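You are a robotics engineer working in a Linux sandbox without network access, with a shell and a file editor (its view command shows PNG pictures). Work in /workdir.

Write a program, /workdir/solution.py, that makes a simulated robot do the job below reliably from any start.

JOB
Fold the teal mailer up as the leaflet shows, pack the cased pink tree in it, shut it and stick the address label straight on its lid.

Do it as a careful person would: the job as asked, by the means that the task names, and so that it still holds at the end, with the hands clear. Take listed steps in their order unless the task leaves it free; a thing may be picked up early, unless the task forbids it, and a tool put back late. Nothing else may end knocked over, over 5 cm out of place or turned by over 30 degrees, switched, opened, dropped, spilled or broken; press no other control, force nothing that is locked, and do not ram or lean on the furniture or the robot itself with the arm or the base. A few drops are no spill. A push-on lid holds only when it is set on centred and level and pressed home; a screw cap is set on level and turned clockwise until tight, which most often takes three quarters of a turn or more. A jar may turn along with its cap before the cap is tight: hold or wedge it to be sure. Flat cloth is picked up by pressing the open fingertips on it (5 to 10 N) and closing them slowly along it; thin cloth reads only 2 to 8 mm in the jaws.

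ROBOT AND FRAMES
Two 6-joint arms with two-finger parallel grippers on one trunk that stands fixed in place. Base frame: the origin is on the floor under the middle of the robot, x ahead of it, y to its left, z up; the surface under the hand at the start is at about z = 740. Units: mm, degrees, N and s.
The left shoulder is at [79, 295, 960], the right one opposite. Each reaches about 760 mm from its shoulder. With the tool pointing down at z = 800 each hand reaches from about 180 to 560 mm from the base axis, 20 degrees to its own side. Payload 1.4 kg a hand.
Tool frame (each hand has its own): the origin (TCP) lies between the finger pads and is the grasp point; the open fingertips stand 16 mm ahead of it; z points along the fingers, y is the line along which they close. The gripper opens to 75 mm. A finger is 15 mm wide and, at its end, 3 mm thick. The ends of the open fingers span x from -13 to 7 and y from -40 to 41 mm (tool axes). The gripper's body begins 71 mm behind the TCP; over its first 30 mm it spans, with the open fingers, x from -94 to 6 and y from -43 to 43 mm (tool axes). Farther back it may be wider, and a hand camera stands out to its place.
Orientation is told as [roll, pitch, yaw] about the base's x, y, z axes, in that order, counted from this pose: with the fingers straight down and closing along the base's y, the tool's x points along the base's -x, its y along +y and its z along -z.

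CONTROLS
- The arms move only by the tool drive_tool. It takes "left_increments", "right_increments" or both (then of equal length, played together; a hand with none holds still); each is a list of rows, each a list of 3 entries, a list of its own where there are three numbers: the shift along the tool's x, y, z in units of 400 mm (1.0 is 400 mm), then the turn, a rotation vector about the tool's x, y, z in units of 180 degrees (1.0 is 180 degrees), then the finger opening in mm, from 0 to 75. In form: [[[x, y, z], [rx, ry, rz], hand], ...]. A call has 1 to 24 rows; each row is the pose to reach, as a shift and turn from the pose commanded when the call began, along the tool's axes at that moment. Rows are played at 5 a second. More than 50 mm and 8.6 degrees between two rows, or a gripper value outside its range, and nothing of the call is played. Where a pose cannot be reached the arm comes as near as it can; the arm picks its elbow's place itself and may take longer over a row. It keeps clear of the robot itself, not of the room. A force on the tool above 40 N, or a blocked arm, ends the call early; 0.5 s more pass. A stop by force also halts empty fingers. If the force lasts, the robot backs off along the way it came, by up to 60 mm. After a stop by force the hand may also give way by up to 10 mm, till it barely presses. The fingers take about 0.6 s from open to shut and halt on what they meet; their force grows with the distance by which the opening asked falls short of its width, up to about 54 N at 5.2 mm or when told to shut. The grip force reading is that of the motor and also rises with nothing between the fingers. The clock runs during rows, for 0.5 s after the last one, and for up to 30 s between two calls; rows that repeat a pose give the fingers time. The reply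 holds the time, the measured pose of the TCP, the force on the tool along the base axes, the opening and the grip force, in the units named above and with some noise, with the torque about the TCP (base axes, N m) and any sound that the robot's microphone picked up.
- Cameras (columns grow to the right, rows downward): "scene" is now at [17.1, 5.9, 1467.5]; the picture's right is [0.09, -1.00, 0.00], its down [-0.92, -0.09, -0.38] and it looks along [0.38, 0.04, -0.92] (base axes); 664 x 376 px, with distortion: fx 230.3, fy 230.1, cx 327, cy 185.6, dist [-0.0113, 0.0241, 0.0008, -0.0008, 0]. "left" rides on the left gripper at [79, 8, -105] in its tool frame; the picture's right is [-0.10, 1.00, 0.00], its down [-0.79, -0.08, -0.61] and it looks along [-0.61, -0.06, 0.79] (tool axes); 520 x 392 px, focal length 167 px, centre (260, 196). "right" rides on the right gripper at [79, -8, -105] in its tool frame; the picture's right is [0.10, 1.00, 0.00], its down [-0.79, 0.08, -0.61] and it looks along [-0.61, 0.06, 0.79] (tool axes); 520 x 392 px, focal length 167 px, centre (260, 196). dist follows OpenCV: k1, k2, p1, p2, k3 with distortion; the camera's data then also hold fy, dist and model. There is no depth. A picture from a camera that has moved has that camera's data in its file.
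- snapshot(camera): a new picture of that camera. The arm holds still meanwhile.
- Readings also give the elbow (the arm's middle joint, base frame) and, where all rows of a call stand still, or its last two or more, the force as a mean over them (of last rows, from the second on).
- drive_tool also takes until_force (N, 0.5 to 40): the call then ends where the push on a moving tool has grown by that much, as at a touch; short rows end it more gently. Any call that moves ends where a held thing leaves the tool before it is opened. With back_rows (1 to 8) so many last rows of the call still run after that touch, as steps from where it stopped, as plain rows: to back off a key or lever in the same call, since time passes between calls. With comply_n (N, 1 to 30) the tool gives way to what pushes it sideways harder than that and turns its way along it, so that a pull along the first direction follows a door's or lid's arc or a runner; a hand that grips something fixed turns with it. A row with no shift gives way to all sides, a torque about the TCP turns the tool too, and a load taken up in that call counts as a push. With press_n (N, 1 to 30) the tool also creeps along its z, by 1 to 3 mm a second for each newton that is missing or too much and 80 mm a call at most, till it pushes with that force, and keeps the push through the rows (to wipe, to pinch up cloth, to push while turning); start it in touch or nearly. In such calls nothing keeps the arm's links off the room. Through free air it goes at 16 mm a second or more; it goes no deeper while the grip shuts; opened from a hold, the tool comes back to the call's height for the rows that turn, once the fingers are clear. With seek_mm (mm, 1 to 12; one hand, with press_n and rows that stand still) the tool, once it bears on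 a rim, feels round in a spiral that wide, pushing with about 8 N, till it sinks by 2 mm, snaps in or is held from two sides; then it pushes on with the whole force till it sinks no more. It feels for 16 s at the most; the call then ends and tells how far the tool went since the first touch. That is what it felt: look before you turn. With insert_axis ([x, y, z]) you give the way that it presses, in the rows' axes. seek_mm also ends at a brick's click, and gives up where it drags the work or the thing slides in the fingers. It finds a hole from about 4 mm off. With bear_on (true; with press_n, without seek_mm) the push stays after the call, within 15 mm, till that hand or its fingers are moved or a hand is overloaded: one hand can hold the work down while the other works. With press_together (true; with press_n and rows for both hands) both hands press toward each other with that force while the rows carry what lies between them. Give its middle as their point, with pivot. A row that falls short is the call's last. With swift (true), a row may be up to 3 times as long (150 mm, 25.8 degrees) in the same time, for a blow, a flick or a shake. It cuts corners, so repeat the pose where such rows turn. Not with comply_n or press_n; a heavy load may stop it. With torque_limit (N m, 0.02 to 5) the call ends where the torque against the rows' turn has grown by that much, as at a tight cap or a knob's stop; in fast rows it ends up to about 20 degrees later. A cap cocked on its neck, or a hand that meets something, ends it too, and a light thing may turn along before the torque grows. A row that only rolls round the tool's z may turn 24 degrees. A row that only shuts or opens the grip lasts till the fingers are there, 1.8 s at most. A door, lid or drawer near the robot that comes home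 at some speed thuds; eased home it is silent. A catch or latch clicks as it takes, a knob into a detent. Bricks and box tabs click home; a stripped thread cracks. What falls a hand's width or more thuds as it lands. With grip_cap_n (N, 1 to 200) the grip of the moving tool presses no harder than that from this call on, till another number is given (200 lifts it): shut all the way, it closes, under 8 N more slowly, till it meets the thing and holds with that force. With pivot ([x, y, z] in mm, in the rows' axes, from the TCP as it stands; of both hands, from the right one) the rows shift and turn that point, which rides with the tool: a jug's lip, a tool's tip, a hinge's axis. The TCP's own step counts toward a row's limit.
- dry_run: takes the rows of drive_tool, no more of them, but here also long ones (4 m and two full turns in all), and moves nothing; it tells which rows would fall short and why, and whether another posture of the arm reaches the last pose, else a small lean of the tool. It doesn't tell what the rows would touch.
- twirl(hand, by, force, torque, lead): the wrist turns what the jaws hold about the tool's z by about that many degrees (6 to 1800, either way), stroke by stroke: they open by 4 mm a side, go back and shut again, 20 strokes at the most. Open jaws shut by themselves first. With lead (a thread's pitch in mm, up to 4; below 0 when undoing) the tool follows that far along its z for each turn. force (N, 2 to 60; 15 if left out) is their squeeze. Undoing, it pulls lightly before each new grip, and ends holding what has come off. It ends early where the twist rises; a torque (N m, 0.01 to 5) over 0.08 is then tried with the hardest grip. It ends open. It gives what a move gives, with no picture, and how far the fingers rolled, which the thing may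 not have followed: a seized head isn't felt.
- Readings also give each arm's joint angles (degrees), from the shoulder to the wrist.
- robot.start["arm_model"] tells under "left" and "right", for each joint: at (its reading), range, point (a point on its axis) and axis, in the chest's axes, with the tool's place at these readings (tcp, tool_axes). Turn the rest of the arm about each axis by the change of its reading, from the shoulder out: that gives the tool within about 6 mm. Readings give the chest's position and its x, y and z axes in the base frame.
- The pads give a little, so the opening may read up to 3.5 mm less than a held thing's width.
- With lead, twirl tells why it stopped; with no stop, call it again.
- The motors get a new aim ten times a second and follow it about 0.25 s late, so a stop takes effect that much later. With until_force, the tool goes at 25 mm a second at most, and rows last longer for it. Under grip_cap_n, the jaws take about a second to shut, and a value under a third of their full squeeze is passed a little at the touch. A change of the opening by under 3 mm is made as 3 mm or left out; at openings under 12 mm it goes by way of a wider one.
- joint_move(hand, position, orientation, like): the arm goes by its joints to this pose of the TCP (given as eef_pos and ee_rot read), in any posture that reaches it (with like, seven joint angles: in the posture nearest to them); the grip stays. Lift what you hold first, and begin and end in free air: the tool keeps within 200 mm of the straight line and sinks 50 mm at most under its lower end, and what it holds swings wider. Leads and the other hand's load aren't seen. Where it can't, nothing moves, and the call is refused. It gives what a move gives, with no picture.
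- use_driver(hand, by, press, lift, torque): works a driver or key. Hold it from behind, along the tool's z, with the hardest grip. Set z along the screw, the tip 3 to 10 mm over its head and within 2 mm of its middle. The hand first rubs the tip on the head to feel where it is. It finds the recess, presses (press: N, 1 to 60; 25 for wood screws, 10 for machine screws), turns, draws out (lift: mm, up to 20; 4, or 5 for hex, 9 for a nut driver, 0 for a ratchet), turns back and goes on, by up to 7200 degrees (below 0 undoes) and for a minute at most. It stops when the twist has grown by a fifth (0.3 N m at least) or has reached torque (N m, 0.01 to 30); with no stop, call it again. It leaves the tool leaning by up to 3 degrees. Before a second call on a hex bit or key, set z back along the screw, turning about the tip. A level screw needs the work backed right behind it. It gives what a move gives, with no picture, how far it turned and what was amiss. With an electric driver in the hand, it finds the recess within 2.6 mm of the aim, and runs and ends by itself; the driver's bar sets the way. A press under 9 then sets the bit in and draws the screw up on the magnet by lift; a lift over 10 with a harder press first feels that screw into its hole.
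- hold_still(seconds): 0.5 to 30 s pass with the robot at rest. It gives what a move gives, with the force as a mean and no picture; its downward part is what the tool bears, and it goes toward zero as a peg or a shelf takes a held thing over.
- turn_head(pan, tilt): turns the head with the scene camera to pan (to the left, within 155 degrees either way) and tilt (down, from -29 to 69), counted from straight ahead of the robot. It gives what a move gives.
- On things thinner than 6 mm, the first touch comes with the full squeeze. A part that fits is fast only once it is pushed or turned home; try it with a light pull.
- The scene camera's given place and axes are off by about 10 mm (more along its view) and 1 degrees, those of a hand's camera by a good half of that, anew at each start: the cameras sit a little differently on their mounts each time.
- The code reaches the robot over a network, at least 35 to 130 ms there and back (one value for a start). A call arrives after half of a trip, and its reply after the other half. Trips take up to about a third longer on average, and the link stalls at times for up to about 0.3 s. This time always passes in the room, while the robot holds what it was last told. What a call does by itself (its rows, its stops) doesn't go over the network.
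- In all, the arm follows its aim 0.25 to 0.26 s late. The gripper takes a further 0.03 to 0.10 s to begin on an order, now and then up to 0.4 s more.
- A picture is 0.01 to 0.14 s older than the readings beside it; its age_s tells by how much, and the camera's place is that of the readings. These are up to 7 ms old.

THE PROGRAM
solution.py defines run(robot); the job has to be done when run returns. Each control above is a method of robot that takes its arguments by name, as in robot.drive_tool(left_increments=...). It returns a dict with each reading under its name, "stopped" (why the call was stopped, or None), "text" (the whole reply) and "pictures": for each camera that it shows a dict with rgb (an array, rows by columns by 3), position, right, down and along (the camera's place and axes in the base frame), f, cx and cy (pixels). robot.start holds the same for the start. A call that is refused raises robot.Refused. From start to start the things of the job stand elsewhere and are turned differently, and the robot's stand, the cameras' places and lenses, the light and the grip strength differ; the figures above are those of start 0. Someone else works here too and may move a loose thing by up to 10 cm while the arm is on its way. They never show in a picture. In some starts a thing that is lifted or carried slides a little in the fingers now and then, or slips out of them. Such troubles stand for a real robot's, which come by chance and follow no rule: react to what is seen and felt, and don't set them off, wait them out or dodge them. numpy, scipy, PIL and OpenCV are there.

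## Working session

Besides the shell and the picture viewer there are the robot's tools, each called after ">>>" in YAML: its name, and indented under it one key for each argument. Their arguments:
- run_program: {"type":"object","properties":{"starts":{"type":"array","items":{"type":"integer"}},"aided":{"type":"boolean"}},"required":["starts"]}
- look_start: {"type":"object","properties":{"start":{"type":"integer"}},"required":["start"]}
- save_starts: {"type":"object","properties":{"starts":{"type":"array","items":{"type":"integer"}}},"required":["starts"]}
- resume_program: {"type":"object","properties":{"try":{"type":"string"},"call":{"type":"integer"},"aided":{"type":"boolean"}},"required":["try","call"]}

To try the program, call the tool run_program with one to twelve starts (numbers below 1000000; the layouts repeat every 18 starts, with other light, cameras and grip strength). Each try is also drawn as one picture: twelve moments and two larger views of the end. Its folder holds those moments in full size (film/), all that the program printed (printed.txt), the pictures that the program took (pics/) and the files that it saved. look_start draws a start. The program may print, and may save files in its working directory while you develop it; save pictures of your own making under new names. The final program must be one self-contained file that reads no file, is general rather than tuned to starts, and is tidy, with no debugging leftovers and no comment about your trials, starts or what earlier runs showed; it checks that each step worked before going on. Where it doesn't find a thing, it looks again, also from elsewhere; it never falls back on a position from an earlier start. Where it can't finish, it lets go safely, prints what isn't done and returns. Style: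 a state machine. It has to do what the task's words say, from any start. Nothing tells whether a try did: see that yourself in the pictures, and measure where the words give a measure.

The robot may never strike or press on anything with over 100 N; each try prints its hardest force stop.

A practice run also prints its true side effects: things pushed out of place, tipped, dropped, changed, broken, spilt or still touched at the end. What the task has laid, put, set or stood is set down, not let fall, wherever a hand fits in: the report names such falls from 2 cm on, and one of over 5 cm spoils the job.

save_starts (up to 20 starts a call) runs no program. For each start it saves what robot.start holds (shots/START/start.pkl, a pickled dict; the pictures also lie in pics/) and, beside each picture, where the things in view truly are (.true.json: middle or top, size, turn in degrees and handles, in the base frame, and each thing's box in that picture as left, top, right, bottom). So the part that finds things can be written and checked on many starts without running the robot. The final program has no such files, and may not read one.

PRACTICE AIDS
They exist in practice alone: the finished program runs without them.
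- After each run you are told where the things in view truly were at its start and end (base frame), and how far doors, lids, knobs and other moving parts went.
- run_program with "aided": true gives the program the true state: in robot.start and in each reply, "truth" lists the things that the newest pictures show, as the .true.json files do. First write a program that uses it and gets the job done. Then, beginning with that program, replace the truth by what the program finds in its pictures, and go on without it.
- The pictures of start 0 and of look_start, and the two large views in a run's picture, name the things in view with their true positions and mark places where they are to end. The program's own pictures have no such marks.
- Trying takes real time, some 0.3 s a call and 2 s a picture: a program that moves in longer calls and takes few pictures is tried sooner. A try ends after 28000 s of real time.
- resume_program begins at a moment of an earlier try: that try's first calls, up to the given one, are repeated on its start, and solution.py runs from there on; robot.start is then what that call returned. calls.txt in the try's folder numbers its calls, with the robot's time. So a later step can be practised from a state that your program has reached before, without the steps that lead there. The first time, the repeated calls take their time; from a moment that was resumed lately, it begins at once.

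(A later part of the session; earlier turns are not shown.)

```bash
cd /workdir; for r in 071 072; do echo "## $r"; cut -c1-170 runs/${r}_start8/printed.txt | grep -v "^   fit" | tail -42 | grep -E "lag|click|STOP" | tail -24; done
```

```text
## 071
695 lag 1.6 push 3.3 gap 45.6 tip [18.4 64.6 50. ] | front 90 back 80 Lfear 90 Lbear 96 Louter 90 Ltop 70 Linner 43 0
697 lag -2.2 push 4.6 gap 45.6 tip [16.8 66.2 33.6] | front 90 back 80 Lfear 90 Lbear 94 Louter 90 Ltop 68 Linner 63 0
699 lag -2.7 push 4.1 gap 38.8 tip [15.9 68.7 32.9] | front 90 back 81 Lfear 90 Lbear 94 Louter 90 Ltop 68 Linner 70 0
701 lag -0.7 push 4.0 gap 38.4 tip [16.2 70.4 25.9] | front 90 back 81 Lfear 90 Lbear 92 Louter 90 Ltop 70 Linner 74 0
703 lag -2.2 push 3.8 gap 28.8 tip [15.3 73.9 24.2] | front 90 back 82 Lfear 90 Lbear 92 Louter 90 Ltop 71 Linner 84 0
705 lag -1.2 push 3.3 gap 28.8 tip [15.7 76.  21.5] | front 90 back 82 Lfear 90 Lbear 90 Louter 89 Ltop 74 Linner 82 0
707 lag -2.4 push 3.1 gap 17.8 tip [14.8 79.9 20. ] | front 90 back 83 Lfear 90 Lbear 90 Louter 89 Ltop 77 Linner 92 0
709 lag -4.3 push 2.1 gap 17.8 tip [15.7 81.7 20.2] | front 90 back 83 Lfear 90 Lbear 89 Louter 89 Ltop 77 Linner 92 0
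711 lag -4.2 push 1.2 gap 10.0 tip [14.9 83.9 20.3] | front 90 back 83 Lfear 90 Lbear 90 Louter 90 Ltop 69 Linner 109 0
  !! 717 heard: click, click
718 lag -2.2 push 19.0 gap 13.8 tip [15.9 83.  33.8] | front 90 back 84 Lfear 90 Lbear 90 Louter 90 Ltop 80 Linner 101 0
791 lag 1.0 push 1.8 gap 75.0 tip [ 12.2 -98.9  57.7] | front 88 back 84 Rfear 84 Rbear 78 Router 41 Rtop 61 Rinner 14 0
793 lag 3.4 push 1.9 gap 75.0 tip [ 12.2 -89.9  65.4] | front 88 back 84 Rfear 86 Rbear 82 Router 54 Rtop 61 Rinner 14 0
795 lag 1.5 push 2.3 gap 75.0 tip [ 13.  -76.9  71.7] | front 88 back 84 Rfear 88 Rbear 86 Router 71 Rtop 61 Rinner 14 0
797 lag -0.7 push 2.5 gap 75.0 tip [ 12.6 -62.4  74.5] | front 88 back 84 Rfear 90 Rbear 90 Router 90 Rtop 61 Rinner 14 0
801 lag -1.5 push 1.3 gap 45.6 tip [ 15.1 -64.1  47.9] | front 89 back 84 Rfear 90 Rbear 90 Router 90 Rtop 84 Rinner 31 0
803 lag -0.1 push 1.9 gap 45.6 tip [ 16.3 -64.7  36.5] | front 89 back 84 Rfear 90 Rbear 90 Router 90 Rtop 88 Rinner 38 0
805 lag -1.1 push 1.9 gap 38.0 tip [ 16.2 -67.8  35.1] | front 89 back 84 Rfear 90 Rbear 90 Router 90 Rtop 92 Rinner 43 0
807 lag 1.6 push 2.2 gap 37.8 tip [ 17.  -69.3  29.1] | front 89 back 85 Rfear 90 Rbear 90 Router 90 Rtop 94 Rinner 46 0
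809 lag -0.5 push 2.4 gap 27.6 tip [ 16.2 -72.8  26.9] | front 89 back 85 Rfear 90 Rbear 90 Router 90 Rtop 96 Rinner 57 0
811 lag 1.4 push 2.4 gap 27.6 tip [ 16.9 -74.6  25.1] | front 89 back 86 Rfear 90 Rbear 90 Router 90 Rtop 97 Rinner 57 0
813 lag 0.5 push 2.6 gap 22.4 tip [ 16.4 -75.9  24.1] | front 89 back 86 Rfear 90 Rbear 90 Router 90 Rtop 96 Rinner 65 0
815 lag -1.2 push 2.2 gap 20.0 tip [ 16.2 -77.4  25. ] | front 89 back 86 Rfear 89 Rbear 89 Router 89 Rtop 90 Rinner 74 0
817 lag -1.4 push 2.0 gap 19.2 tip [ 16.2 -77.9  24.8] | front 89 back 86 Rfear 89 Rbear 89 Router 89 Rtop 87 Rinner 77 0
## 072
789 lag -0.2 push 1.8 gap 75.0 tip [ 12.  -98.2  60. ] | front 88 back 84 Rfear 84 Rbear 79 Router 43 Rtop 61 Rinner 14 0
791 lag 5.2 push 1.8 gap 75.0 tip [ 12.8 -91.4  65.2] | front 88 back 84 Rfear 86 Rbear 82 Router 52 Rtop 61 Rinner 14 0
793 lag 1.6 push 2.4 gap 75.0 tip [ 13.2 -76.7  71.8] | front 88 back 84 Rfear 88 Rbear 86 Router 72 Rtop 61 Rinner 14 0
795 lag -0.1 push 2.6 gap 75.0 tip [ 12.7 -63.   74.3] | front 88 back 84 Rfear 90 Rbear 90 Router 90 Rtop 61 Rinner 14 0
799 lag -0.8 push 1.3 gap 45.6 tip [ 15.1 -64.3  48.6] | front 88 back 84 Rfear 90 Rbear 90 Router 90 Rtop 84 Rinner 31 0
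801 lag -0.6 push 2.0 gap 45.6 tip [ 14.9 -65.2  35.9] | front 88 back 84 Rfear 90 Rbear 90 Router 90 Rtop 88 Rinner 39 0
803 lag -1.9 push 1.9 gap 39.2 tip [ 14.6 -67.6  34.4] | front 88 back 84 Rfear 90 Rbear 90 Router 90 Rtop 91 Rinner 44 0
805 lag 1.4 push 2.1 gap 38.8 tip [ 16.1 -68.9  28.9] | front 89 back 85 Rfear 90 Rbear 90 Router 90 Rtop 93 Rinner 46 0
807 lag -1.4 push 2.3 gap 27.8 tip [ 15.4 -73.   26. ] | front 89 back 85 Rfear 90 Rbear 90 Router 90 Rtop 95 Rinner 58 0
809 lag -0.7 push 2.1 gap 28.2 tip [ 15.5 -76.   23.8] | front 89 back 86 Rfear 90 Rbear 90 Router 90 Rtop 97 Rinner 62 0
811 lag -0.6 push 2.0 gap 22.0 tip [ 16.6 -76.9  24.2] | front 88 back 86 Rfear 94 Rbear 92 Router 91 Rtop 81 Rinner 84 0
814 lag -3.7 push 2.0 gap 11.0 tip [ 12.5 -83.7  21.4] | front 89 back 86 Rfear 90 Rbear 90 Router 90 Rtop 70 Rinner 110 0
816 lag -6.4 push 0.0 gap 10.4 tip [ 10.7 -87.2  22.2] | front 89 back 86 Rfear 90 Rbear 90 Router 90 Rtop 69 Rinner 111 1
  !! 818 heard: click, click
819 lag -17.5 push 16.0 gap 9.2 tip [  5.4 -84.6  19.9] | front 89 back 86 Rfear 90 Rbear 90 Router 90 Rtop 80 Rinner 100 0
821 lag -19.7 push 19.0 gap 14.4 tip [  4.8 -86.3  17.9] | front 89 back 86 Rfear 90 Rbear 90 Router 90 Rtop 80 Rinner 100 0
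```

```bash
cd /workdir; wc -l src/*.py; cat src/a_geom.py src/b_mailer.py
```

```text
   224 src/a_geom.py
   102 src/b_mailer.py
   257 src/c_sight.py
   107 src/d_belief.py
   188 src/dd_room.py
   333 src/e_body.py
   195 src/f_plan.py
   280 src/g_paths.py
   294 src/h_hands.py
   104 src/i_case.py
   186 src/j_mover.py
    82 src/k_label.py
   279 src/l_job.py
  2631 total
import numpy as np
from scipy.spatial.transform import Rotation

# ---------------------------------------------------------------------------
# Poses: 4 x 4 matrices in mm and degrees; every function takes stacks of them
# ---------------------------------------------------------------------------

TABLE = 740.0
DOWN = np.diag([-1.0, 1.0, -1.0, 1.0])


def vec(*parts):
    return np.stack(np.broadcast_arrays(*parts), -1).astype(float)


def norm(v):
    return np.linalg.norm(v, axis=-1)


def unit(v):
    return v / np.maximum(norm(v), 1e-9)[..., None]


def sind(a):
    return np.sin(np.radians(a))


def cosd(a):
    return np.cos(np.radians(a))


def atand(y, x):
    return np.degrees(np.arctan2(y, x))


def wrap(a, period=360):
    return (a + period / 2) % period - period / 2


def shift(*p):
    p = np.asarray(p[0], float) if len(p) == 1 else vec(*p)
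    M = np.tile(np.eye(4), p.shape[:-1] + (1, 1))
    M[..., :3, 3] = p
    return M


def spin(*v):
    """Turn by a rotation vector."""
    v = np.asarray(v[0], float) if len(v) == 1 else vec(*v)
    M = shift(0 * v)
    if v.size:
        M[..., :3, :3] = Rotation.from_rotvec(np.radians(v).reshape(-1, 3)).as_matrix().reshape(v.shape + (3,))
    return M


def turn_about(axis, angle):
    """Turn about x, y or z (0, 1 or 2)."""
    M, i, j = np.zeros(np.shape(angle) + (4, 4)), (axis + 1) % 3, (axis + 2) % 3
    M[..., 3, 3] = M[..., axis, axis] = 1
    M[..., i, i] = M[..., j, j] = cosd(angle)
    M[..., j, i] = sind(angle)
    M[..., i, j] = -M[..., j, i]
    return M


def rotvec(M):
    v = Rotation.from_matrix(M[..., :3, :3].reshape(-1, 3, 3)).as_rotvec(degrees=True)
    return v.reshape(M.shape[:-2] + (3,))


def nudge(d, about=(0, 0, 0)):
    """Shift by d[:3] and turn by d[3:6] about a point."""
    return shift(d[..., :3] + about) @ spin(d[..., 3:6]) @ shift(-np.asarray(about, float))


def inv(M):
    return np.linalg.inv(M)


def apply(M, p):
    return np.einsum('...ij,...j->...i', M[..., :3, :3], np.asarray(p, float)) + M[..., :3, 3]


def carry(M, points):
    """Every point by every pose."""
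    return points @ np.swapaxes(M[..., :3, :3], -1, -2) + M[..., None, :3, 3]


def beyond(planes, points):
    """How far points lie outside the convex body that these planes bound."""
    return (planes[:, :3] @ points.reshape(-1, 3).T + planes[:, 3:]).max(0).reshape(points.shape[:-1])


def blend(A, B, t):
    t = np.asarray(t, float)[..., None]
    return shift(t * (B[:3, 3] - A[:3, 3])) @ A @ spin(t * rotvec(inv(A) @ B))


def on_table(x, y, yaw):
    return shift(x, y, TABLE) @ spin(0, 0, yaw)


def spot(M):
    """x, y and yaw of a pose."""
    return vec(M[..., 0, 3], M[..., 1, 3], atand(M[..., 1, 0], M[..., 0, 0]))


# ---------------------------------------------------------------------------
# The arms
# ---------------------------------------------------------------------------

SIDE = {'left': 1, 'right': -1}
HAND = {1: 'left', -1: 'right'}
OTHER = {'left': 'right', 'right': 'left'}
Q_MIN = np.array([-148, -88, 2, -88, 2, -118.0])
Q_MAX = np.array([173, 118, 175, 88, 178, 118.0])
STIFFNESS = np.array([75, 75, 77, 10.5, 10.8, 10.5])     # N m / rad of the motors
FLEX = np.array([0, 0.05, 0.06, 0.15, 0.3, 0.1])        # degrees / N m behind the encoders
FRICTION = np.array([0.08, 0.25, 0.18, 0.1, 0.12, 0.1])  # degrees that a joint trails
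MASSES = [(1.2, (0, 0, 140)), (1.0, (130, 0, 50)), (0.45, (20, 0, -50)), (0.4, (0, 0, -30)),
          (0.55, (-35, 0, -75))]
UPPER_ARM, FOREARM, FOREARM_RISE = 264.0, np.hypot(245, 60), atand(60, 245)
WRIST_CENTRE = np.array([-44, 0, -166.3])


def shoulder(hand):
    return np.array([60, 300 * SIDE[hand], 960.0])


def links(hand, q):
    """Frames of the upper arm, the forearm, the two wrist links and the tool."""
    s, q = SIDE[hand], np.moveaxis(q, -1, 0)
    upper = shift(shoulder(hand)) @ turn_about(2, -s * q[0]) @ shift(20, 0, 0) @ turn_about(1, q[1])
    fore = upper @ shift(0, 0, UPPER_ARM) @ turn_about(1, q[2] - 90)
    wrist = fore @ shift(245, 0, 60) @ turn_about(1, q[3] - 90)
    yoke = wrist @ shift(0, 0, -74) @ turn_about(0, s * (q[4] - 90))
    return upper, fore, wrist, yoke, yoke @ turn_about(2, s * q[5]) @ (DOWN @ shift(-WRIST_CENTRE))


def forward(hand, q):
    return links(hand, q)[-1]


def inverse(hand, M):
    """Joint angles for a tool pose; far outside their range where there are none."""
    w = apply(M, WRIST_CENTRE) - shoulder(hand)
    heading = atand(w[..., 1], w[..., 0])
    R = turn_about(2, -heading) @ M @ DOWN
    pitch, twist = atand(R[..., 0, 2], R[..., 2, 2]), atand(R[..., 1, 0], R[..., 1, 1])
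    roll = -np.degrees(np.arcsin(np.clip(R[..., 1, 2], -1, 1)))
    out, up = norm(w[..., :2]) - 20 + 74 * sind(pitch), w[..., 2] + 74 * cosd(pitch)
    span = np.hypot(out, up)
    k = (UPPER_ARM ** 2 + span ** 2 - FOREARM ** 2) / (2 * UPPER_ARM * span)
    lift = atand(out, up) - np.degrees(np.arccos(np.clip(k, -1, 1)))
    droop = FOREARM_RISE - atand(up - UPPER_ARM * cosd(lift), out - UPPER_ARM * sind(lift))
    elbow = droop - lift + 90 - 500 * np.maximum(k - 1, 0)
    s = SIDE[hand]
    return vec(-s * heading, lift, elbow, pitch - droop + 90, 90 + s * roll, s * twist)


def joint_margin(q):
    """Degrees to the nearest joint limit; a stretched elbow counts as one."""
    stretch = (q[..., 2] - FOREARM_RISE - 12) / 2
    return np.minimum(np.minimum(q - Q_MIN, Q_MAX - q).min(-1), stretch)


def joint_axes(hand, F):
    """Direction of each joint's axis and a point on it, from the links' frames."""
    s = SIDE[hand]
    return list(zip([np.array([0, 0, -s]), F[0][..., :3, 1], F[1][..., :3, 1], F[2][..., :3, 1],
                     s * F[3][..., :3, 0], s * F[3][..., :3, 2]],
                    [shoulder(hand)] + [F[i][..., :3, 3] for i in (0, 1, 2, 3, 3)]))


def levers(hand, q, point):
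    """Metres that a point moves per radian of each joint."""
    return np.stack([np.cross(axis, point - origin) / 1000 for axis, origin in joint_axes(hand, links(hand, q))], -2)


def weight_torque(hand, q):
    F = links(hand, q)
    weights = [(9.81e-3 * mass, apply(M, centre)) for M, (mass, centre) in zip(F, MASSES)]
    arms = [(axis, sum(w * (p - origin) for w, p in weights[max(i - 1, 0):]))
            for i, (axis, origin) in enumerate(joint_axes(hand, F))]
    return vec(*[axis[..., 0] * arm[..., 1] - axis[..., 1] * arm[..., 0] for axis, arm in arms])


# Points of the tool: the middle of the shut fingertips, their corner on the camera's side, and the pads' middle.
TIP, HEEL, PAD = np.array([-1, 0, 16.0]), np.array([5, 0, 16.0]), np.array([-5, 0, 0.0])


def posed(point, yaw=0, pitch=0, roll=0, at=TIP):
    """Tool pose with its point `at` on `point`. Unturned, the fingers point down and close along y
    with the camera toward -x; pitch leans the hand toward +x and roll toward -y."""
    return shift(point) @ spin(0, 0, yaw) @ spin(roll, 0, 0) @ spin(0, pitch, 0) @ DOWN @ shift(-at)


FINGER_BALLS = np.array([(x, y, z, r) for z, y, r, xs in (
    (13, 0, 3.5, (3, -5)), (5, 0, 4.5, (2, -7, -14)), (-6, 1, 6, (1, -10, -21)),
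    (-19, 3, 8, (0, -14, -27)), (-34, 6, 10, (-2, -20, -37)), (-52, 11, 13, (-4, -24, -44, -64)))
    for x in xs], float)
BODY_BALLS = np.array(
    [(x, y, -74, 15) for x in (-6, -31, -56, -81) for y in (-31, -10, 10, 31)]
    + [(-82, 0, -93, 17)] + [(-44, 0, z, 33) for z in (-105, -135, -165)]
    + [(x, 0, -113, 13) for x in (0, 20, 40, 60)] + [(86, 0, -114, 25)], float)
ARM_BALLS = [np.array([(0, 0, z, 48) for z in (50, 100, 155, 210, 264)], float),
             np.array([(x, 0, 57, 42) for x in (10, 60, 110, 160, 205)], float),
             np.array([(5, 0, -8, 48), (45, 0, -74, 35), (78, 0, -74, 35)], float)]
FINGERS = 2 * len(FINGER_BALLS)


RADII = np.concatenate([FINGER_BALLS, FINGER_BALLS, BODY_BALLS, *ARM_BALLS])[:, 3]
HAND_BALLS = FINGERS + len(BODY_BALLS)


def hand_balls(M, gap):
    fingers = [carry(M @ shift(0, s * np.asarray(gap) / 2, 0), FINGER_BALLS[:, :3] * (1, s, 1)) for s in (1, -1)]
    return np.concatenate([*fingers, carry(M, BODY_BALLS[:, :3])], -2)


def arm_balls(hand, q, gap):
    """Centres and radii of balls that cover an arm, the fingers first."""
    F = links(hand, q)
    return np.concatenate([hand_balls(F[-1], gap)] + [carry(M, b[:, :3]) for M, b in zip(F, ARM_BALLS)], -2), RADII
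import cv2
from a_geom import *

# ---------------------------------------------------------------------------
# The mailer. Its frame lies on the table under the middle of its bottom, x toward the lid.
# ---------------------------------------------------------------------------

CARD, WALL = 2.6, 60.5   # thickness of the card, height of a finished side


class Panel:
    """A flat piece of card that turns about a crease on its parent; angles count from flat."""

    def __init__(self, name, parent, pivot, axis, outline, holes=()):
        self.name, self.parent = name, parent
        self.pivot, self.axis = np.array([*pivot, CARD / 2]), np.array([*axis, 0.0])
        self.rings = [np.array(ring, float) for ring in (outline, *holes)]
        hull = cv2.convexHull(self.rings[0].astype(np.float32))[:, 0].astype(float)
        step = unit(np.roll(hull, -1, 0) - hull)
        normal = np.c_[step[:, 1], -step[:, 0]]
        self.sides = np.c_[normal, 0 * hull[:, 0], -(normal * hull).sum(1)]
        self.planes = np.vstack([(0, 0, 1, -CARD), (0, 0, -1, 0), self.sides])
        self.corners = np.c_[hull, np.full(len(hull), CARD / 2)]


def cut_blank():
    def both(half):
        return half + [(x, -y) for x, y in half[::-1]]

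    def arc(x, y, r, angles):
        return [(x + r * cosd(a), y + r * sind(a)) for a in angles]

    slots = [[(a * 18.6, b * 78.2), (a * 43.3, b * 78.2), (a * 43.3, b * 82.9), (a * 18.6, b * 82.9)]
             for a in (1, -1) for b in (1, -1)]
    notch, round_end = arc(-116.6, 0, 11, (15, 40, 65, 90)), arc(265.5, 54, 17, (90, 67, 45, 22, 0))
    panels = [
        Panel('bottom', None, (0, 0), (0, 0), both([(-59, 88), (59, 88)]), slots),
        Panel('front', 'bottom', (-59, 0), (0, 1), both(notch + [(-116.6, 84.7), (-59, 84.7)])),
        Panel('back', 'bottom', (59, 0), (0, -1), both([(59, 84.7), (117, 84.7)])),
        Panel('lid', 'back', (117, 0), (0, -1), both([(117, 76.5), (231.5, 76.5)])),
        Panel('tuck', 'lid', (231.5, 0), (0, -1), both([(231.5, 71)] + round_end))]
    ear = [(61.9, 84.7), (61.9, 134), (65.5, 138.1), (98, 138.1), (107.8, 123), (111.8, 112), (114.5, 84.7)]
    wing = [(119, 76.5), (121.7, 87.5), (126.3, 95), (131.5, 100.8), (168, 124.9), (207.6, 124.7), (224.6, 76.5)]
    for side, s in SIDE.items():
        for name, parent, crease, outline in (
                ('front ear', 'front', 84.7, [(-x, y) for x, y in ear]),
                ('back ear', 'back', 84.7, ear),
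                ('outer', 'bottom', 88.2, [(-59.2, 88), (-59.2, 145.5), (59.2, 145.5), (59.2, 88)]),
                ('top', f'{side} outer', 146.1, [(-55.3, 145.5), (-55.3, 152.5), (55.3, 152.5), (55.3, 145.5)]),
                ('inner', f'{side} top', 153, [(-55.3, 152.5), (-52.5, 208.5), (52.5, 208.5), (55.3, 152.5)]),
                ('wing', 'lid', 76.5, wing)):
            panels.append(Panel(f'{side} {name}', parent, (0, s * crease), (s, 0),
                                [(x, s * y) for x, y in outline]))
    return panels


PANELS = cut_blank()
INDEX = {panel.name: i for i, panel in enumerate(PANELS)}
RIDES_ON = np.eye(len(PANELS), dtype=bool)
for _i, _panel in enumerate(PANELS[1:], 1):
    RIDES_ON[_i] |= RIDES_ON[INDEX[_panel.parent]]


def folded(folds):
    """Poses of all panels, each from its place in the flat blank, for these crease angles."""
    own = (shift([p.pivot for p in PANELS]) @ spin(np.array([p.axis for p in PANELS]) * folds[:, None])
           @ shift([-p.pivot for p in PANELS]))
    for i, panel in enumerate(PANELS[1:], 1):
        own[i] = own[INDEX[panel.parent]] @ own[i]
    return own


def card_distance(frames, points, panels=PANELS):
    """Distance from points to each panel, the panels first."""
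    result = []
    for panel in panels:
        M = frames[INDEX[panel.name]]
        local = (points - M[:3, 3]).reshape(-1, 3) @ M[:3, :3]
        beside = beyond(panel.sides, local)
        above = abs(local[..., 2] - CARD / 2) - CARD / 2
        result.append(np.hypot(np.maximum(beside, 0), np.maximum(above, 0)))
    return np.reshape(result, (len(panels), *points.shape[:-1]))


def rim_samples(step=3.0):
    """Points along the rims of the panels, with their outward normals, panels and rings."""
    rows = []
    for i, panel in enumerate(PANELS):
        for r, ring in enumerate(panel.rings):
            ends = np.roll(ring, -1, 0)
            outward = np.sign((ring[:, 0] * ends[:, 1] - ring[:, 1] * ends[:, 0]).sum()) * (-1 if r else 1)
            for a, b in zip(ring, ends):
                length, t = norm(b - a), unit(b - a)
                count = max(1, int((length - 2) / step))
                for d in (np.arange(count) + 0.5) / count * max(length - 2, 0) + min(1, length / 2):
                    rows.append((*(a + t * d), 0, outward * t[1], -outward * t[0], 0, i, r))
    rows = np.array(rows)
    return rows[:, :3], rows[:, 3:6], rows[:, 6].astype(int), rows[:, 7] > 0


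RIM, RIM_NORMAL, RIM_PANEL, RIM_IN_SLOT = rim_samples()
RIM_ON_CREASE = (card_distance(folded(np.zeros(len(PANELS))), RIM + 0.9 * RIM_NORMAL) == 0).any(0)
```

```bash
cd /workdir; cat src/c_sight.py src/d_belief.py
```

```text
from scipy.optimize import least_squares
from b_mailer import *

# ---------------------------------------------------------------------------
# Pictures
# ---------------------------------------------------------------------------


class View:
    """A picture with its lens, the pose given for its camera, and its colours balanced."""

    def __init__(self, picture):
        self.given = shift(picture['position'])
        self.given[:3, :3] = np.c_[picture['right'], picture['down'], picture['along']]
        self.focal = np.array([picture['f'], picture.get('fy', picture['f'])])
        self.centre = np.array([picture['cx'], picture['cy']])
        self.lens = picture.get('dist', (0, 0, 0, 0, 0))
        rgb = np.asarray(picture['rgb'], np.float32)
        self.size = np.array(rgb.shape[1::-1])
        top, spread = rgb.max(2), np.ptp(rgb, axis=2)
        grey = rgb[(spread < 0.3 * top) & (top > 70) & (top < 240)]
        if len(grey) > 2000:
            rgb = rgb / np.median(grey / grey.mean(1, keepdims=True), 0)
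        self.rgb, self.light = rgb, rgb.mean(2)
        self.teal = rgb[..., 1:].mean(2) - rgb[..., 0]

    def project(self, camera, points):
        p = apply(inv(camera), points)
        x, y = np.moveaxis(p[..., :2] / np.maximum(p[..., 2:], 1e-3), -1, 0)
        k1, k2, p1, p2, k3 = self.lens
        r = np.minimum(x * x + y * y, 4)
        k = 1 + k1 * r + k2 * r * r + k3 * r ** 3
        return self.centre + self.focal * vec(x * k + 2 * p1 * x * y + p2 * (r + 2 * x * x),
                                              y * k + 2 * p2 * x * y + p1 * (r + 2 * y * y))

    def shows(self, pixels, border=3):
        return ((pixels > border) & (pixels < self.size - 1 - border)).all(-1)

    def across(self, camera, points, tangents, outward):
        """Pixels of points on a rim, and the rim's outward normals in the picture."""
        u = self.project(camera, points)
        t = unit(self.project(camera, points + 0.1 * tangents) - u)
        n = vec(t[:, 1], -t[:, 0])
        scale = 10 * ((self.project(camera, points + 0.1 * outward) - u) * n).sum(1)
        return u, n * np.sign(scale)[:, None], np.maximum(abs(scale), 1e-3)


def sample(image, pixels):
    pixels = np.clip(pixels, -1e4, 1e4).astype(np.float32)
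    return cv2.remap(image, pixels[..., 0], pixels[..., 1], cv2.INTER_LINEAR, borderMode=cv2.BORDER_REPLICATE)


def profiles(image, pixels, normals, offsets):
    """The image along each normal, smoothed along the rim."""
    line = pixels[:, None] + normals[:, None] * offsets[:, None]
    side = vec(-normals[:, 1], normals[:, 0])[:, None]
    return sum(sample(image, line + k * side) for k in (-1, 0, 1)) / 3


def fall(profile):
    """How much a profile of half-pixel steps drops at each of them."""
    drop = np.zeros_like(profile)
    drop[:, 2:-2] = (profile[:, :-4] + profile[:, 1:-3] - profile[:, 3:-1] - profile[:, 4:]) / 2
    return drop


def peak(values, best, offsets):
    rows, best = np.arange(len(best)), best.clip(1, len(offsets) - 2)
    a, b, c = (values[rows, best + k] for k in (-1, 0, 1))
    return offsets[best] + np.clip(0.25 * (a - c) / np.minimum(a - 2 * b + c, -1e-6), -0.5, 0.5)


# ---------------------------------------------------------------------------
# Where a hand's camera sits, from the outline of its fingers
# ---------------------------------------------------------------------------

FINGER_BACK = np.array([(-53, 23), (-44, 19.5), (-32, 14.7), (-20, 9.7), (-10, 6), (-2, 4.8), (5, 3.6),
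                        (12, 2.4), (16, 1.7)]).T
FINGER_SLOPE = np.array([(-32, -43.6), (-20, -35.5), (-10, -29.5), (0, -23), (8, -17.1), (14, -10.6)]).T


def finger_outline(gap):
    """Points on the fingers' outline as the camera sees it, with tangents and outward directions."""
    rows, half = [], 0.52 * gap
    for s in (1, -1):
        for z in np.arange(14, -50, -2.0):
            below, here, above = np.interp([z - 0.5, z, z + 0.5], *FINGER_BACK)
            rows.append([(6 + (16 - z) / 64, s * (half + here), z), (0, s * (below - above), -1), (0, s, 0)])
        rows += 6 * [[(6, s * (half + 0.85), 16), (0, 1, 0), (0, 0, 1)]]
        if gap > 60:
            rows += [[(np.interp(z, *FINGER_SLOPE), s * half, z), (-1, 0, -1), (-1, 0, 0)]
                     for z in np.arange(10, -30, -2.0)]
            rows += [[(x, s * (half + 23), -62), (1, 0, 0), (0, 0, -1)] for x in np.arange(4, -15, -2.0)]
    return np.array(rows, float).transpose(1, 0, 2)


def fit_mount(nominal, shots):
    """The camera's true pose on the tool, and the share of the outline that agrees with it."""
    def attempt(d):
        for reach in (12, 8, 5, 3, 2, 2):
            offsets, found = np.arange(-reach - 2, reach + 2.1, 0.5), []
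            for view, gap in shots:
                points, tangents, outward = finger_outline(gap)
                u, n, _ = view.across(nominal @ nudge(d), points, tangents, outward)
                rise = -fall(profiles(view.light, u, n, offsets))
                edge = u + n * peak(rise, rise.argmax(1), offsets)[:, None]
                found.append((view, points, edge, n, rise.max(1) > 20))

            def misses(d):
                return np.concatenate([np.where(seen, ((view.project(nominal @ nudge(d), p) - edge) * n).sum(1), 9)
                                       for view, p, edge, n, seen in found])

            d = least_squares(lambda d: np.r_[misses(d), d[3:] / 0.4], d, loss='cauchy',
                              f_scale=max(0.3, reach / 8), max_nfev=12).x
        return np.mean(abs(misses(d)) < 0.7), nominal @ nudge(d)

    share, mount = max((attempt(np.array([0, 0, z, 0, 0, 0.0])) for z in (-12, 0, 12)), key=lambda a: a[0])
    return mount, share


# ---------------------------------------------------------------------------
# Fitting the mailer's rims to a picture
# ---------------------------------------------------------------------------

def ray_entry(planes, eye, rays):
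    """Where rays enter a convex body, in ray lengths (inf for a miss), and by which plane."""
    slope = rays @ planes[:, :3].T
    t = -(planes[:, 3] + planes[:, :3] @ eye) / np.where(slope == 0, 1e-12, slope)
    inward, leave = np.where(slope < 0, t, -np.inf), np.where(slope >= 0, t, np.inf).min(1)
    enter = inward.max(1)
    return np.where((enter < leave) & (leave > 0), enter, np.inf), inward.argmax(1)


def first_card(frames, eye, points):
    """Along rays through points: distance (1 at the point), the panel met, and if by a face."""
    depth, which, face = np.full(len(points), np.inf), np.full(len(points), -1), np.zeros(len(points), bool)
    for i, (panel, M) in enumerate(zip(PANELS, frames)):
        t, plane = ray_entry(panel.planes, apply(inv(M), eye), (points - eye) @ M[:3, :3])
        nearer = t < depth
        depth[nearer], which[nearer], face[nearer] = t[nearer], i, plane[nearer] < 2
    return depth, which, face


def behind_balls(eye, points, centres, radii):
    rays, offsets = unit(points - eye), centres - eye
    outside = norm(offsets) > radii + 8
    offsets, radii = offsets[outside], radii[outside]
    along = rays @ offsets.T
    return ((along > 0) & (along < norm(points - eye)[:, None] + radii)
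            & (norm(offsets) ** 2 - along ** 2 < (radii + 2) ** 2)).any(1)


class Rims:
    """The rims of teal faces that a camera, posed in the mailer's frame, ought to show."""

    def __init__(self, view, camera, folds, balls):
        self.view, self.camera, self.frames = view, camera, folded(folds)
        eye = camera[:3, 3]
        height = (apply(inv(self.frames), eye)[:, 2] - CARD / 2)[RIM_PANEL]
        M = self.frames[RIM_PANEL]
        points = apply(M, RIM + vec(0, 0, CARD * (height > 0)))
        outward = np.einsum('nij,nj->ni', M[:, :3, :3], RIM_NORMAL)
        u, n, scale = view.across(camera, points, np.cross(M[:, :3, 2], outward), outward)
        k = np.flatnonzero(view.shows(u) & (apply(inv(camera), points)[:, 2] > 20) & (scale > 0.16)
                           & (abs(height) > 0.12 * norm(points - eye)))
        k = k[~behind_balls(eye, points[k], *balls)]
        step = outward[k] / scale[k, None]
        _, inner, inner_face = first_card(self.frames, eye, points[k] - 2.2 * step)
        depth, _, outer_face = first_card(self.frames, eye, points[k] + 1.1 * step)
        k = k[(inner == RIM_PANEL[k]) & inner_face & (~outer_face | RIM_IN_SLOT[k] & (scale[k] > 0.5))
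              & (depth > np.where(RIM_ON_CREASE[k], 9, 0.97))]
        self.points, self.pixels, self.normals, self.panel = points[k], u[k], n[k], RIM_PANEL[k]

    def jacobian(self, about):
        """Pixels that each sample moves outward as the camera is nudged and the creases turn."""
        slope = vec(*[100 * ((self.view.project(self.camera, self.points + 0.01 * e) - self.pixels)
                             * self.normals).sum(1) for e in np.eye(3)])
        J = np.c_[-slope, -np.radians(np.cross(self.points - about, slope)), np.zeros((len(slope), len(PANELS)))]
        for i, (panel, M) in enumerate(zip(PANELS, self.frames)):
            moment = np.cross(self.points - apply(M, panel.pivot), slope)
            J[:, 6 + i] = np.radians(moment @ (M[:3, :3] @ panel.axis)) * RIDES_ON[self.panel, i]
        return J

    def search(self, reach):
        """Offsets to the nearest clear step from teal to something else, and where there is one."""
        offsets = np.arange(-np.ceil(reach.max()) - 4, np.ceil(reach.max()) + 4.1, 0.5)
        teal, light = (profiles(image, self.pixels, self.normals, offsets)
                       for image in (self.view.teal, self.view.light))
        drop, inside = fall(teal), np.roll(teal, 4, 1)
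        outside = np.minimum(np.roll(teal, -2, 1), np.roll(teal, -4, 1))
        step = ((drop >= np.roll(drop, 1, 1)) & (drop > np.roll(drop, -1, 1)) & (drop > 0.15 * inside)
                & (inside > np.maximum(0.4 * np.roll(light, 4, 1), 8)) & (outside < 0.62 * inside)
                & (abs(offsets) <= reach[:, None]))
        score = step * np.minimum(2 * drop / np.maximum(inside, 1), 1) * np.exp(-1.4 * (offsets / reach[:, None]) ** 2)
        return peak(drop, score.argmax(1), offsets), score.max(1) > 0


class Fit:
    """The change of the camera's pose and of the crease angles that best explains a picture."""

    def __init__(self, view, camera, folds, prior, about, hiders, rounds=9):
        self.change, self.spread, self.share = np.zeros(len(prior)), prior, 0.0
        self.rims, self.agrees = None, np.zeros(0, bool)
        change, doubt, known = np.zeros(len(prior)), prior, inv(prior)
        for _ in range(rounds):
            moved = nudge(change, about)
            rims = Rims(view, moved @ camera, folds + change[6:], hiders(moved))
            if len(rims.panel) < 10:
                return
            J = rims.jacobian(about + change[:3])
            reach = np.clip(2.5 * np.sqrt(np.einsum('ni,ij,nj->n', J, doubt, J)), 2, 45)
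            offset, found = rims.search(reach)
            step = np.zeros(len(prior))
            for narrow in (0.6, 0.36, 0.24, 0.15, 0.12, 0.12):
                width = np.maximum(reach * narrow, 0.6)
                weight = found / (1 + ((offset - J @ step) / width) ** 2) ** 2 / (4 * width ** 2)
                information = (J.T * weight) @ J + known
                step = np.linalg.solve(information, (J.T * weight) @ offset - known @ change)
            change = change + step
            doubt = 3 * inv(information) + 0.3 * doubt
        self.change, self.spread, self.rims = change, inv(information), rims
        self.agrees = found & (abs(offset - J @ step) < 1.2)
        self.share = self.agrees.mean()

    def support(self, name):
        """How many rim samples of a panel agree with the picture, and how many ought to."""
        own = self.rims.panel == INDEX[name] if self.rims else np.zeros(0, bool)
        return int(self.agrees[own].sum()), int(own.sum())


def top_view(view, camera, image, cells, height=TABLE):
    """An image laid flat on a level plane, and where the picture covers it."""
    pixels = view.project(camera, vec(cells[..., 0], cells[..., 1], height))
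    return sample(image, pixels), view.shows(pixels, 1)


def find_mailer(view, camera, folds, balls, guess=(380, 0, 0), reach=180):
    """Pose of the mailer: its outline, as the camera casts it on the table, is tried at every place and turn."""
    cell, half, eye = 5.0, 70, camera[:3, 3]
    cells = vec(*np.meshgrid(np.arange(-200, 1050, cell), np.arange(-700, 700, cell), indexing='ij'), TABLE)
    share, covered = top_view(view, camera, view.teal / np.maximum(view.light, 20), cells)
    unseen = ~covered | (cells[..., 0] < 185) | behind_balls(eye, cells.reshape(-1, 3), *balls).reshape(covered.shape)
    evidence = np.where(unseen, 0, np.where(share > 0.4, 1, -1)).astype(np.float32)
    frames, best = folded(folds), (-np.inf, guess)
    for turns in (np.arange(-reach, reach, 4), np.arange(-8, 9, 2)):
        x, y, middle = best[1]
        for yaw in middle + turns:
            stencil = np.zeros(2 * [2 * half + 1], np.uint8)
            for panel, M in zip(PANELS, on_table(x, y, yaw) @ frames):
                rays = carry(M, panel.corners) - eye
                corners = (eye + rays * (TABLE - eye[2]) / rays[:, 2:] - (x, y, 0))[:, 1::-1] / cell + half
                cv2.fillConvexPoly(stencil, np.rint(16 * corners).astype(np.int32), 1, shift=4)
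            stencil = 2.0 * stencil - cv2.dilate(stencil, np.ones((7, 7), np.uint8))
            score = cv2.matchTemplate(evidence, stencil.astype(np.float32), cv2.TM_CCORR) / abs(stencil).sum()
            i, j = np.unravel_index(score.argmax(), score.shape)
            best = max(best, (score[i, j], np.r_[cells[i + half, j + half, :2], yaw]), key=lambda b: b[0])
    return on_table(*best[1])
from c_sight import *

# ---------------------------------------------------------------------------
# What is believed about the arms, the cameras and the mailer: one Kalman filter
# ---------------------------------------------------------------------------

PLATE = np.array([(1, 0, 0, -165), (-1, 0, 0, -80), (0, 1, 0, -410), (0, -1, 0, -410), (0, 0, 1, -852),
                  (0, 0, -1, 785)], float)   # the plate that carries both arms


class Belief:
    JOINTS = {'left': slice(0, 6), 'right': slice(6, 12)}
    SEAT = {'left': slice(12, 18), 'right': slice(18, 24)}
    STAND, SCENE, BOX, FOLDS = slice(24, 30), slice(30, 36), slice(36, 42), slice(42, 42 + len(PANELS))

    def __init__(self):
        sigma = np.r_[2 * [1.5, 1.5, 1.5, 2, 2, 2], 2 * [1.5, 1.5, 1.5, 0.3, 0.3, 0.3], 5, 5, 5, 0.5, 0.7, 0.5,
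                      10, 10, 14, 1, 1, 1, 20, 20, 0.1, 0.03, 0.03, 4, np.full(len(PANELS), 0.2)]
        self.x, self.P = np.zeros(len(sigma)), np.diag(sigma ** 2)
        self.x[self.STAND][4] = -0.6
        self.anchor, self.locked = on_table(0, 0, 0), np.arange(len(PANELS)) == INDEX['bottom']

    def seat(self, hand, x):
        return nudge(x[..., self.STAND], (60, 0, 960)) @ nudge(x[..., self.SEAT[hand]], shoulder(hand))

    def links_at(self, hand, q, load, x=None):
        """The angles that the links truly have at the readings q."""
        x = self.x if x is None else x
        return q + x[..., self.JOINTS[hand]] - FLEX * (weight_torque(hand, q) + load)

    def tool(self, hand, q, load=0, x=None):
        x = self.x if x is None else x
        return self.seat(hand, x) @ forward(hand, self.links_at(hand, q, load, x))

    def joints(self, hand, M):
        """The readings at which the unloaded tool truly has the pose M."""
        q = inverse(hand, inv(self.seat(hand, self.x)) @ M) - self.x[self.JOINTS[hand]]
        return q + FLEX * weight_torque(hand, q)

    def balls(self, hand, q, gap, load=0):
        centres, radii = arm_balls(hand, self.links_at(hand, q, load), gap)
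        return carry(self.seat(hand, self.x), centres), radii

    def scene(self, given, x=None):
        return given @ nudge((self.x if x is None else x)[..., self.SCENE])

    def box_at(self, x):
        return self.anchor @ nudge(x[..., self.BOX])

    @property
    def box(self):
        return self.box_at(self.x)

    @property
    def folds(self):
        return self.x[self.FOLDS]

    def fold(self, name):
        return self.folds[INDEX[name]]

    def reset(self, index, value, sigma):
        self.x[index], self.P[index, :], self.P[:, index] = value, 0, 0
        self.P[index, index] = np.square(sigma)

    def expect_fold(self, name, angle, sigma):
        self.reset(self.FOLDS.start + INDEX[name], angle, sigma)

    def lock_fold(self, name, angle, sigma=0.5):
        self.expect_fold(name, angle, sigma)
        self.locked[INDEX[name]] = True

    def doubt(self, scale=1.0):
        """Creases that have been bent creep unless they are locked, and the mailer is easily nudged."""
        bent = np.minimum(abs(self.folds), 50)
        bent[INDEX['lid']] = bent[INDEX['back']] / 2
        index = np.r_[self.BOX, self.FOLDS]
        self.P[index, index] += np.square(scale * np.r_[0.15, 0.15, 0, 0, 0, 0.1, (0.1 + bent / 35) * ~self.locked])

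    def expect_box(self, pose=None, slide=0.0, turn=0.0, tilt=0.05):
        """The mailer may have moved on the table, to about this pose."""
        self.anchor = on_table(*spot(self.box if pose is None else pose))
        index = self.BOX.start + np.arange(6)
        self.x[index] = 0
        self.P[index, index] += np.square([slide, slide, 0, 0, 0, turn])
        self.reset(index[2:5], 0, [0.1 + tilt, tilt, tilt])

    def fit(self, view, camera_at, balls, riding, noise):
        """Fit the mailer to a picture. camera_at(x) is the camera's pose for states x;
        balls hide things, and those marked riding move with the camera."""
        states = self.x + 1e-3 * np.vstack([0 * self.x, np.eye(len(self.x))])
        cameras = inv(self.box_at(states)) @ camera_at(states)
        about = apply(cameras[0], (0, 0, 120))
        moves = cameras[1:] @ inv(cameras[0])
        H = np.c_[1e3 * (apply(moves, about) - about), 1e3 * rotvec(moves), np.eye(len(self.x))[:, self.FOLDS]].T
        prior = H @ self.P @ H.T + np.diag(np.r_[noise, np.full(len(PANELS), 0.2)] ** 2)
        centres = apply(inv(self.box), balls[0])

        def hiders(moved):
            return np.where(riding[:, None], apply(moved, centres), centres), balls[1]

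        fit = Fit(view, cameras[0], self.folds, prior, about, hiders)
        fit.gain, fit.prior = self.P @ H.T @ inv(prior), prior
        return fit

    def accept(self, fit):
        self.x = self.x + fit.gain @ fit.change
        self.P = self.P - fit.gain @ (fit.prior - fit.spread) @ fit.gain.T
```

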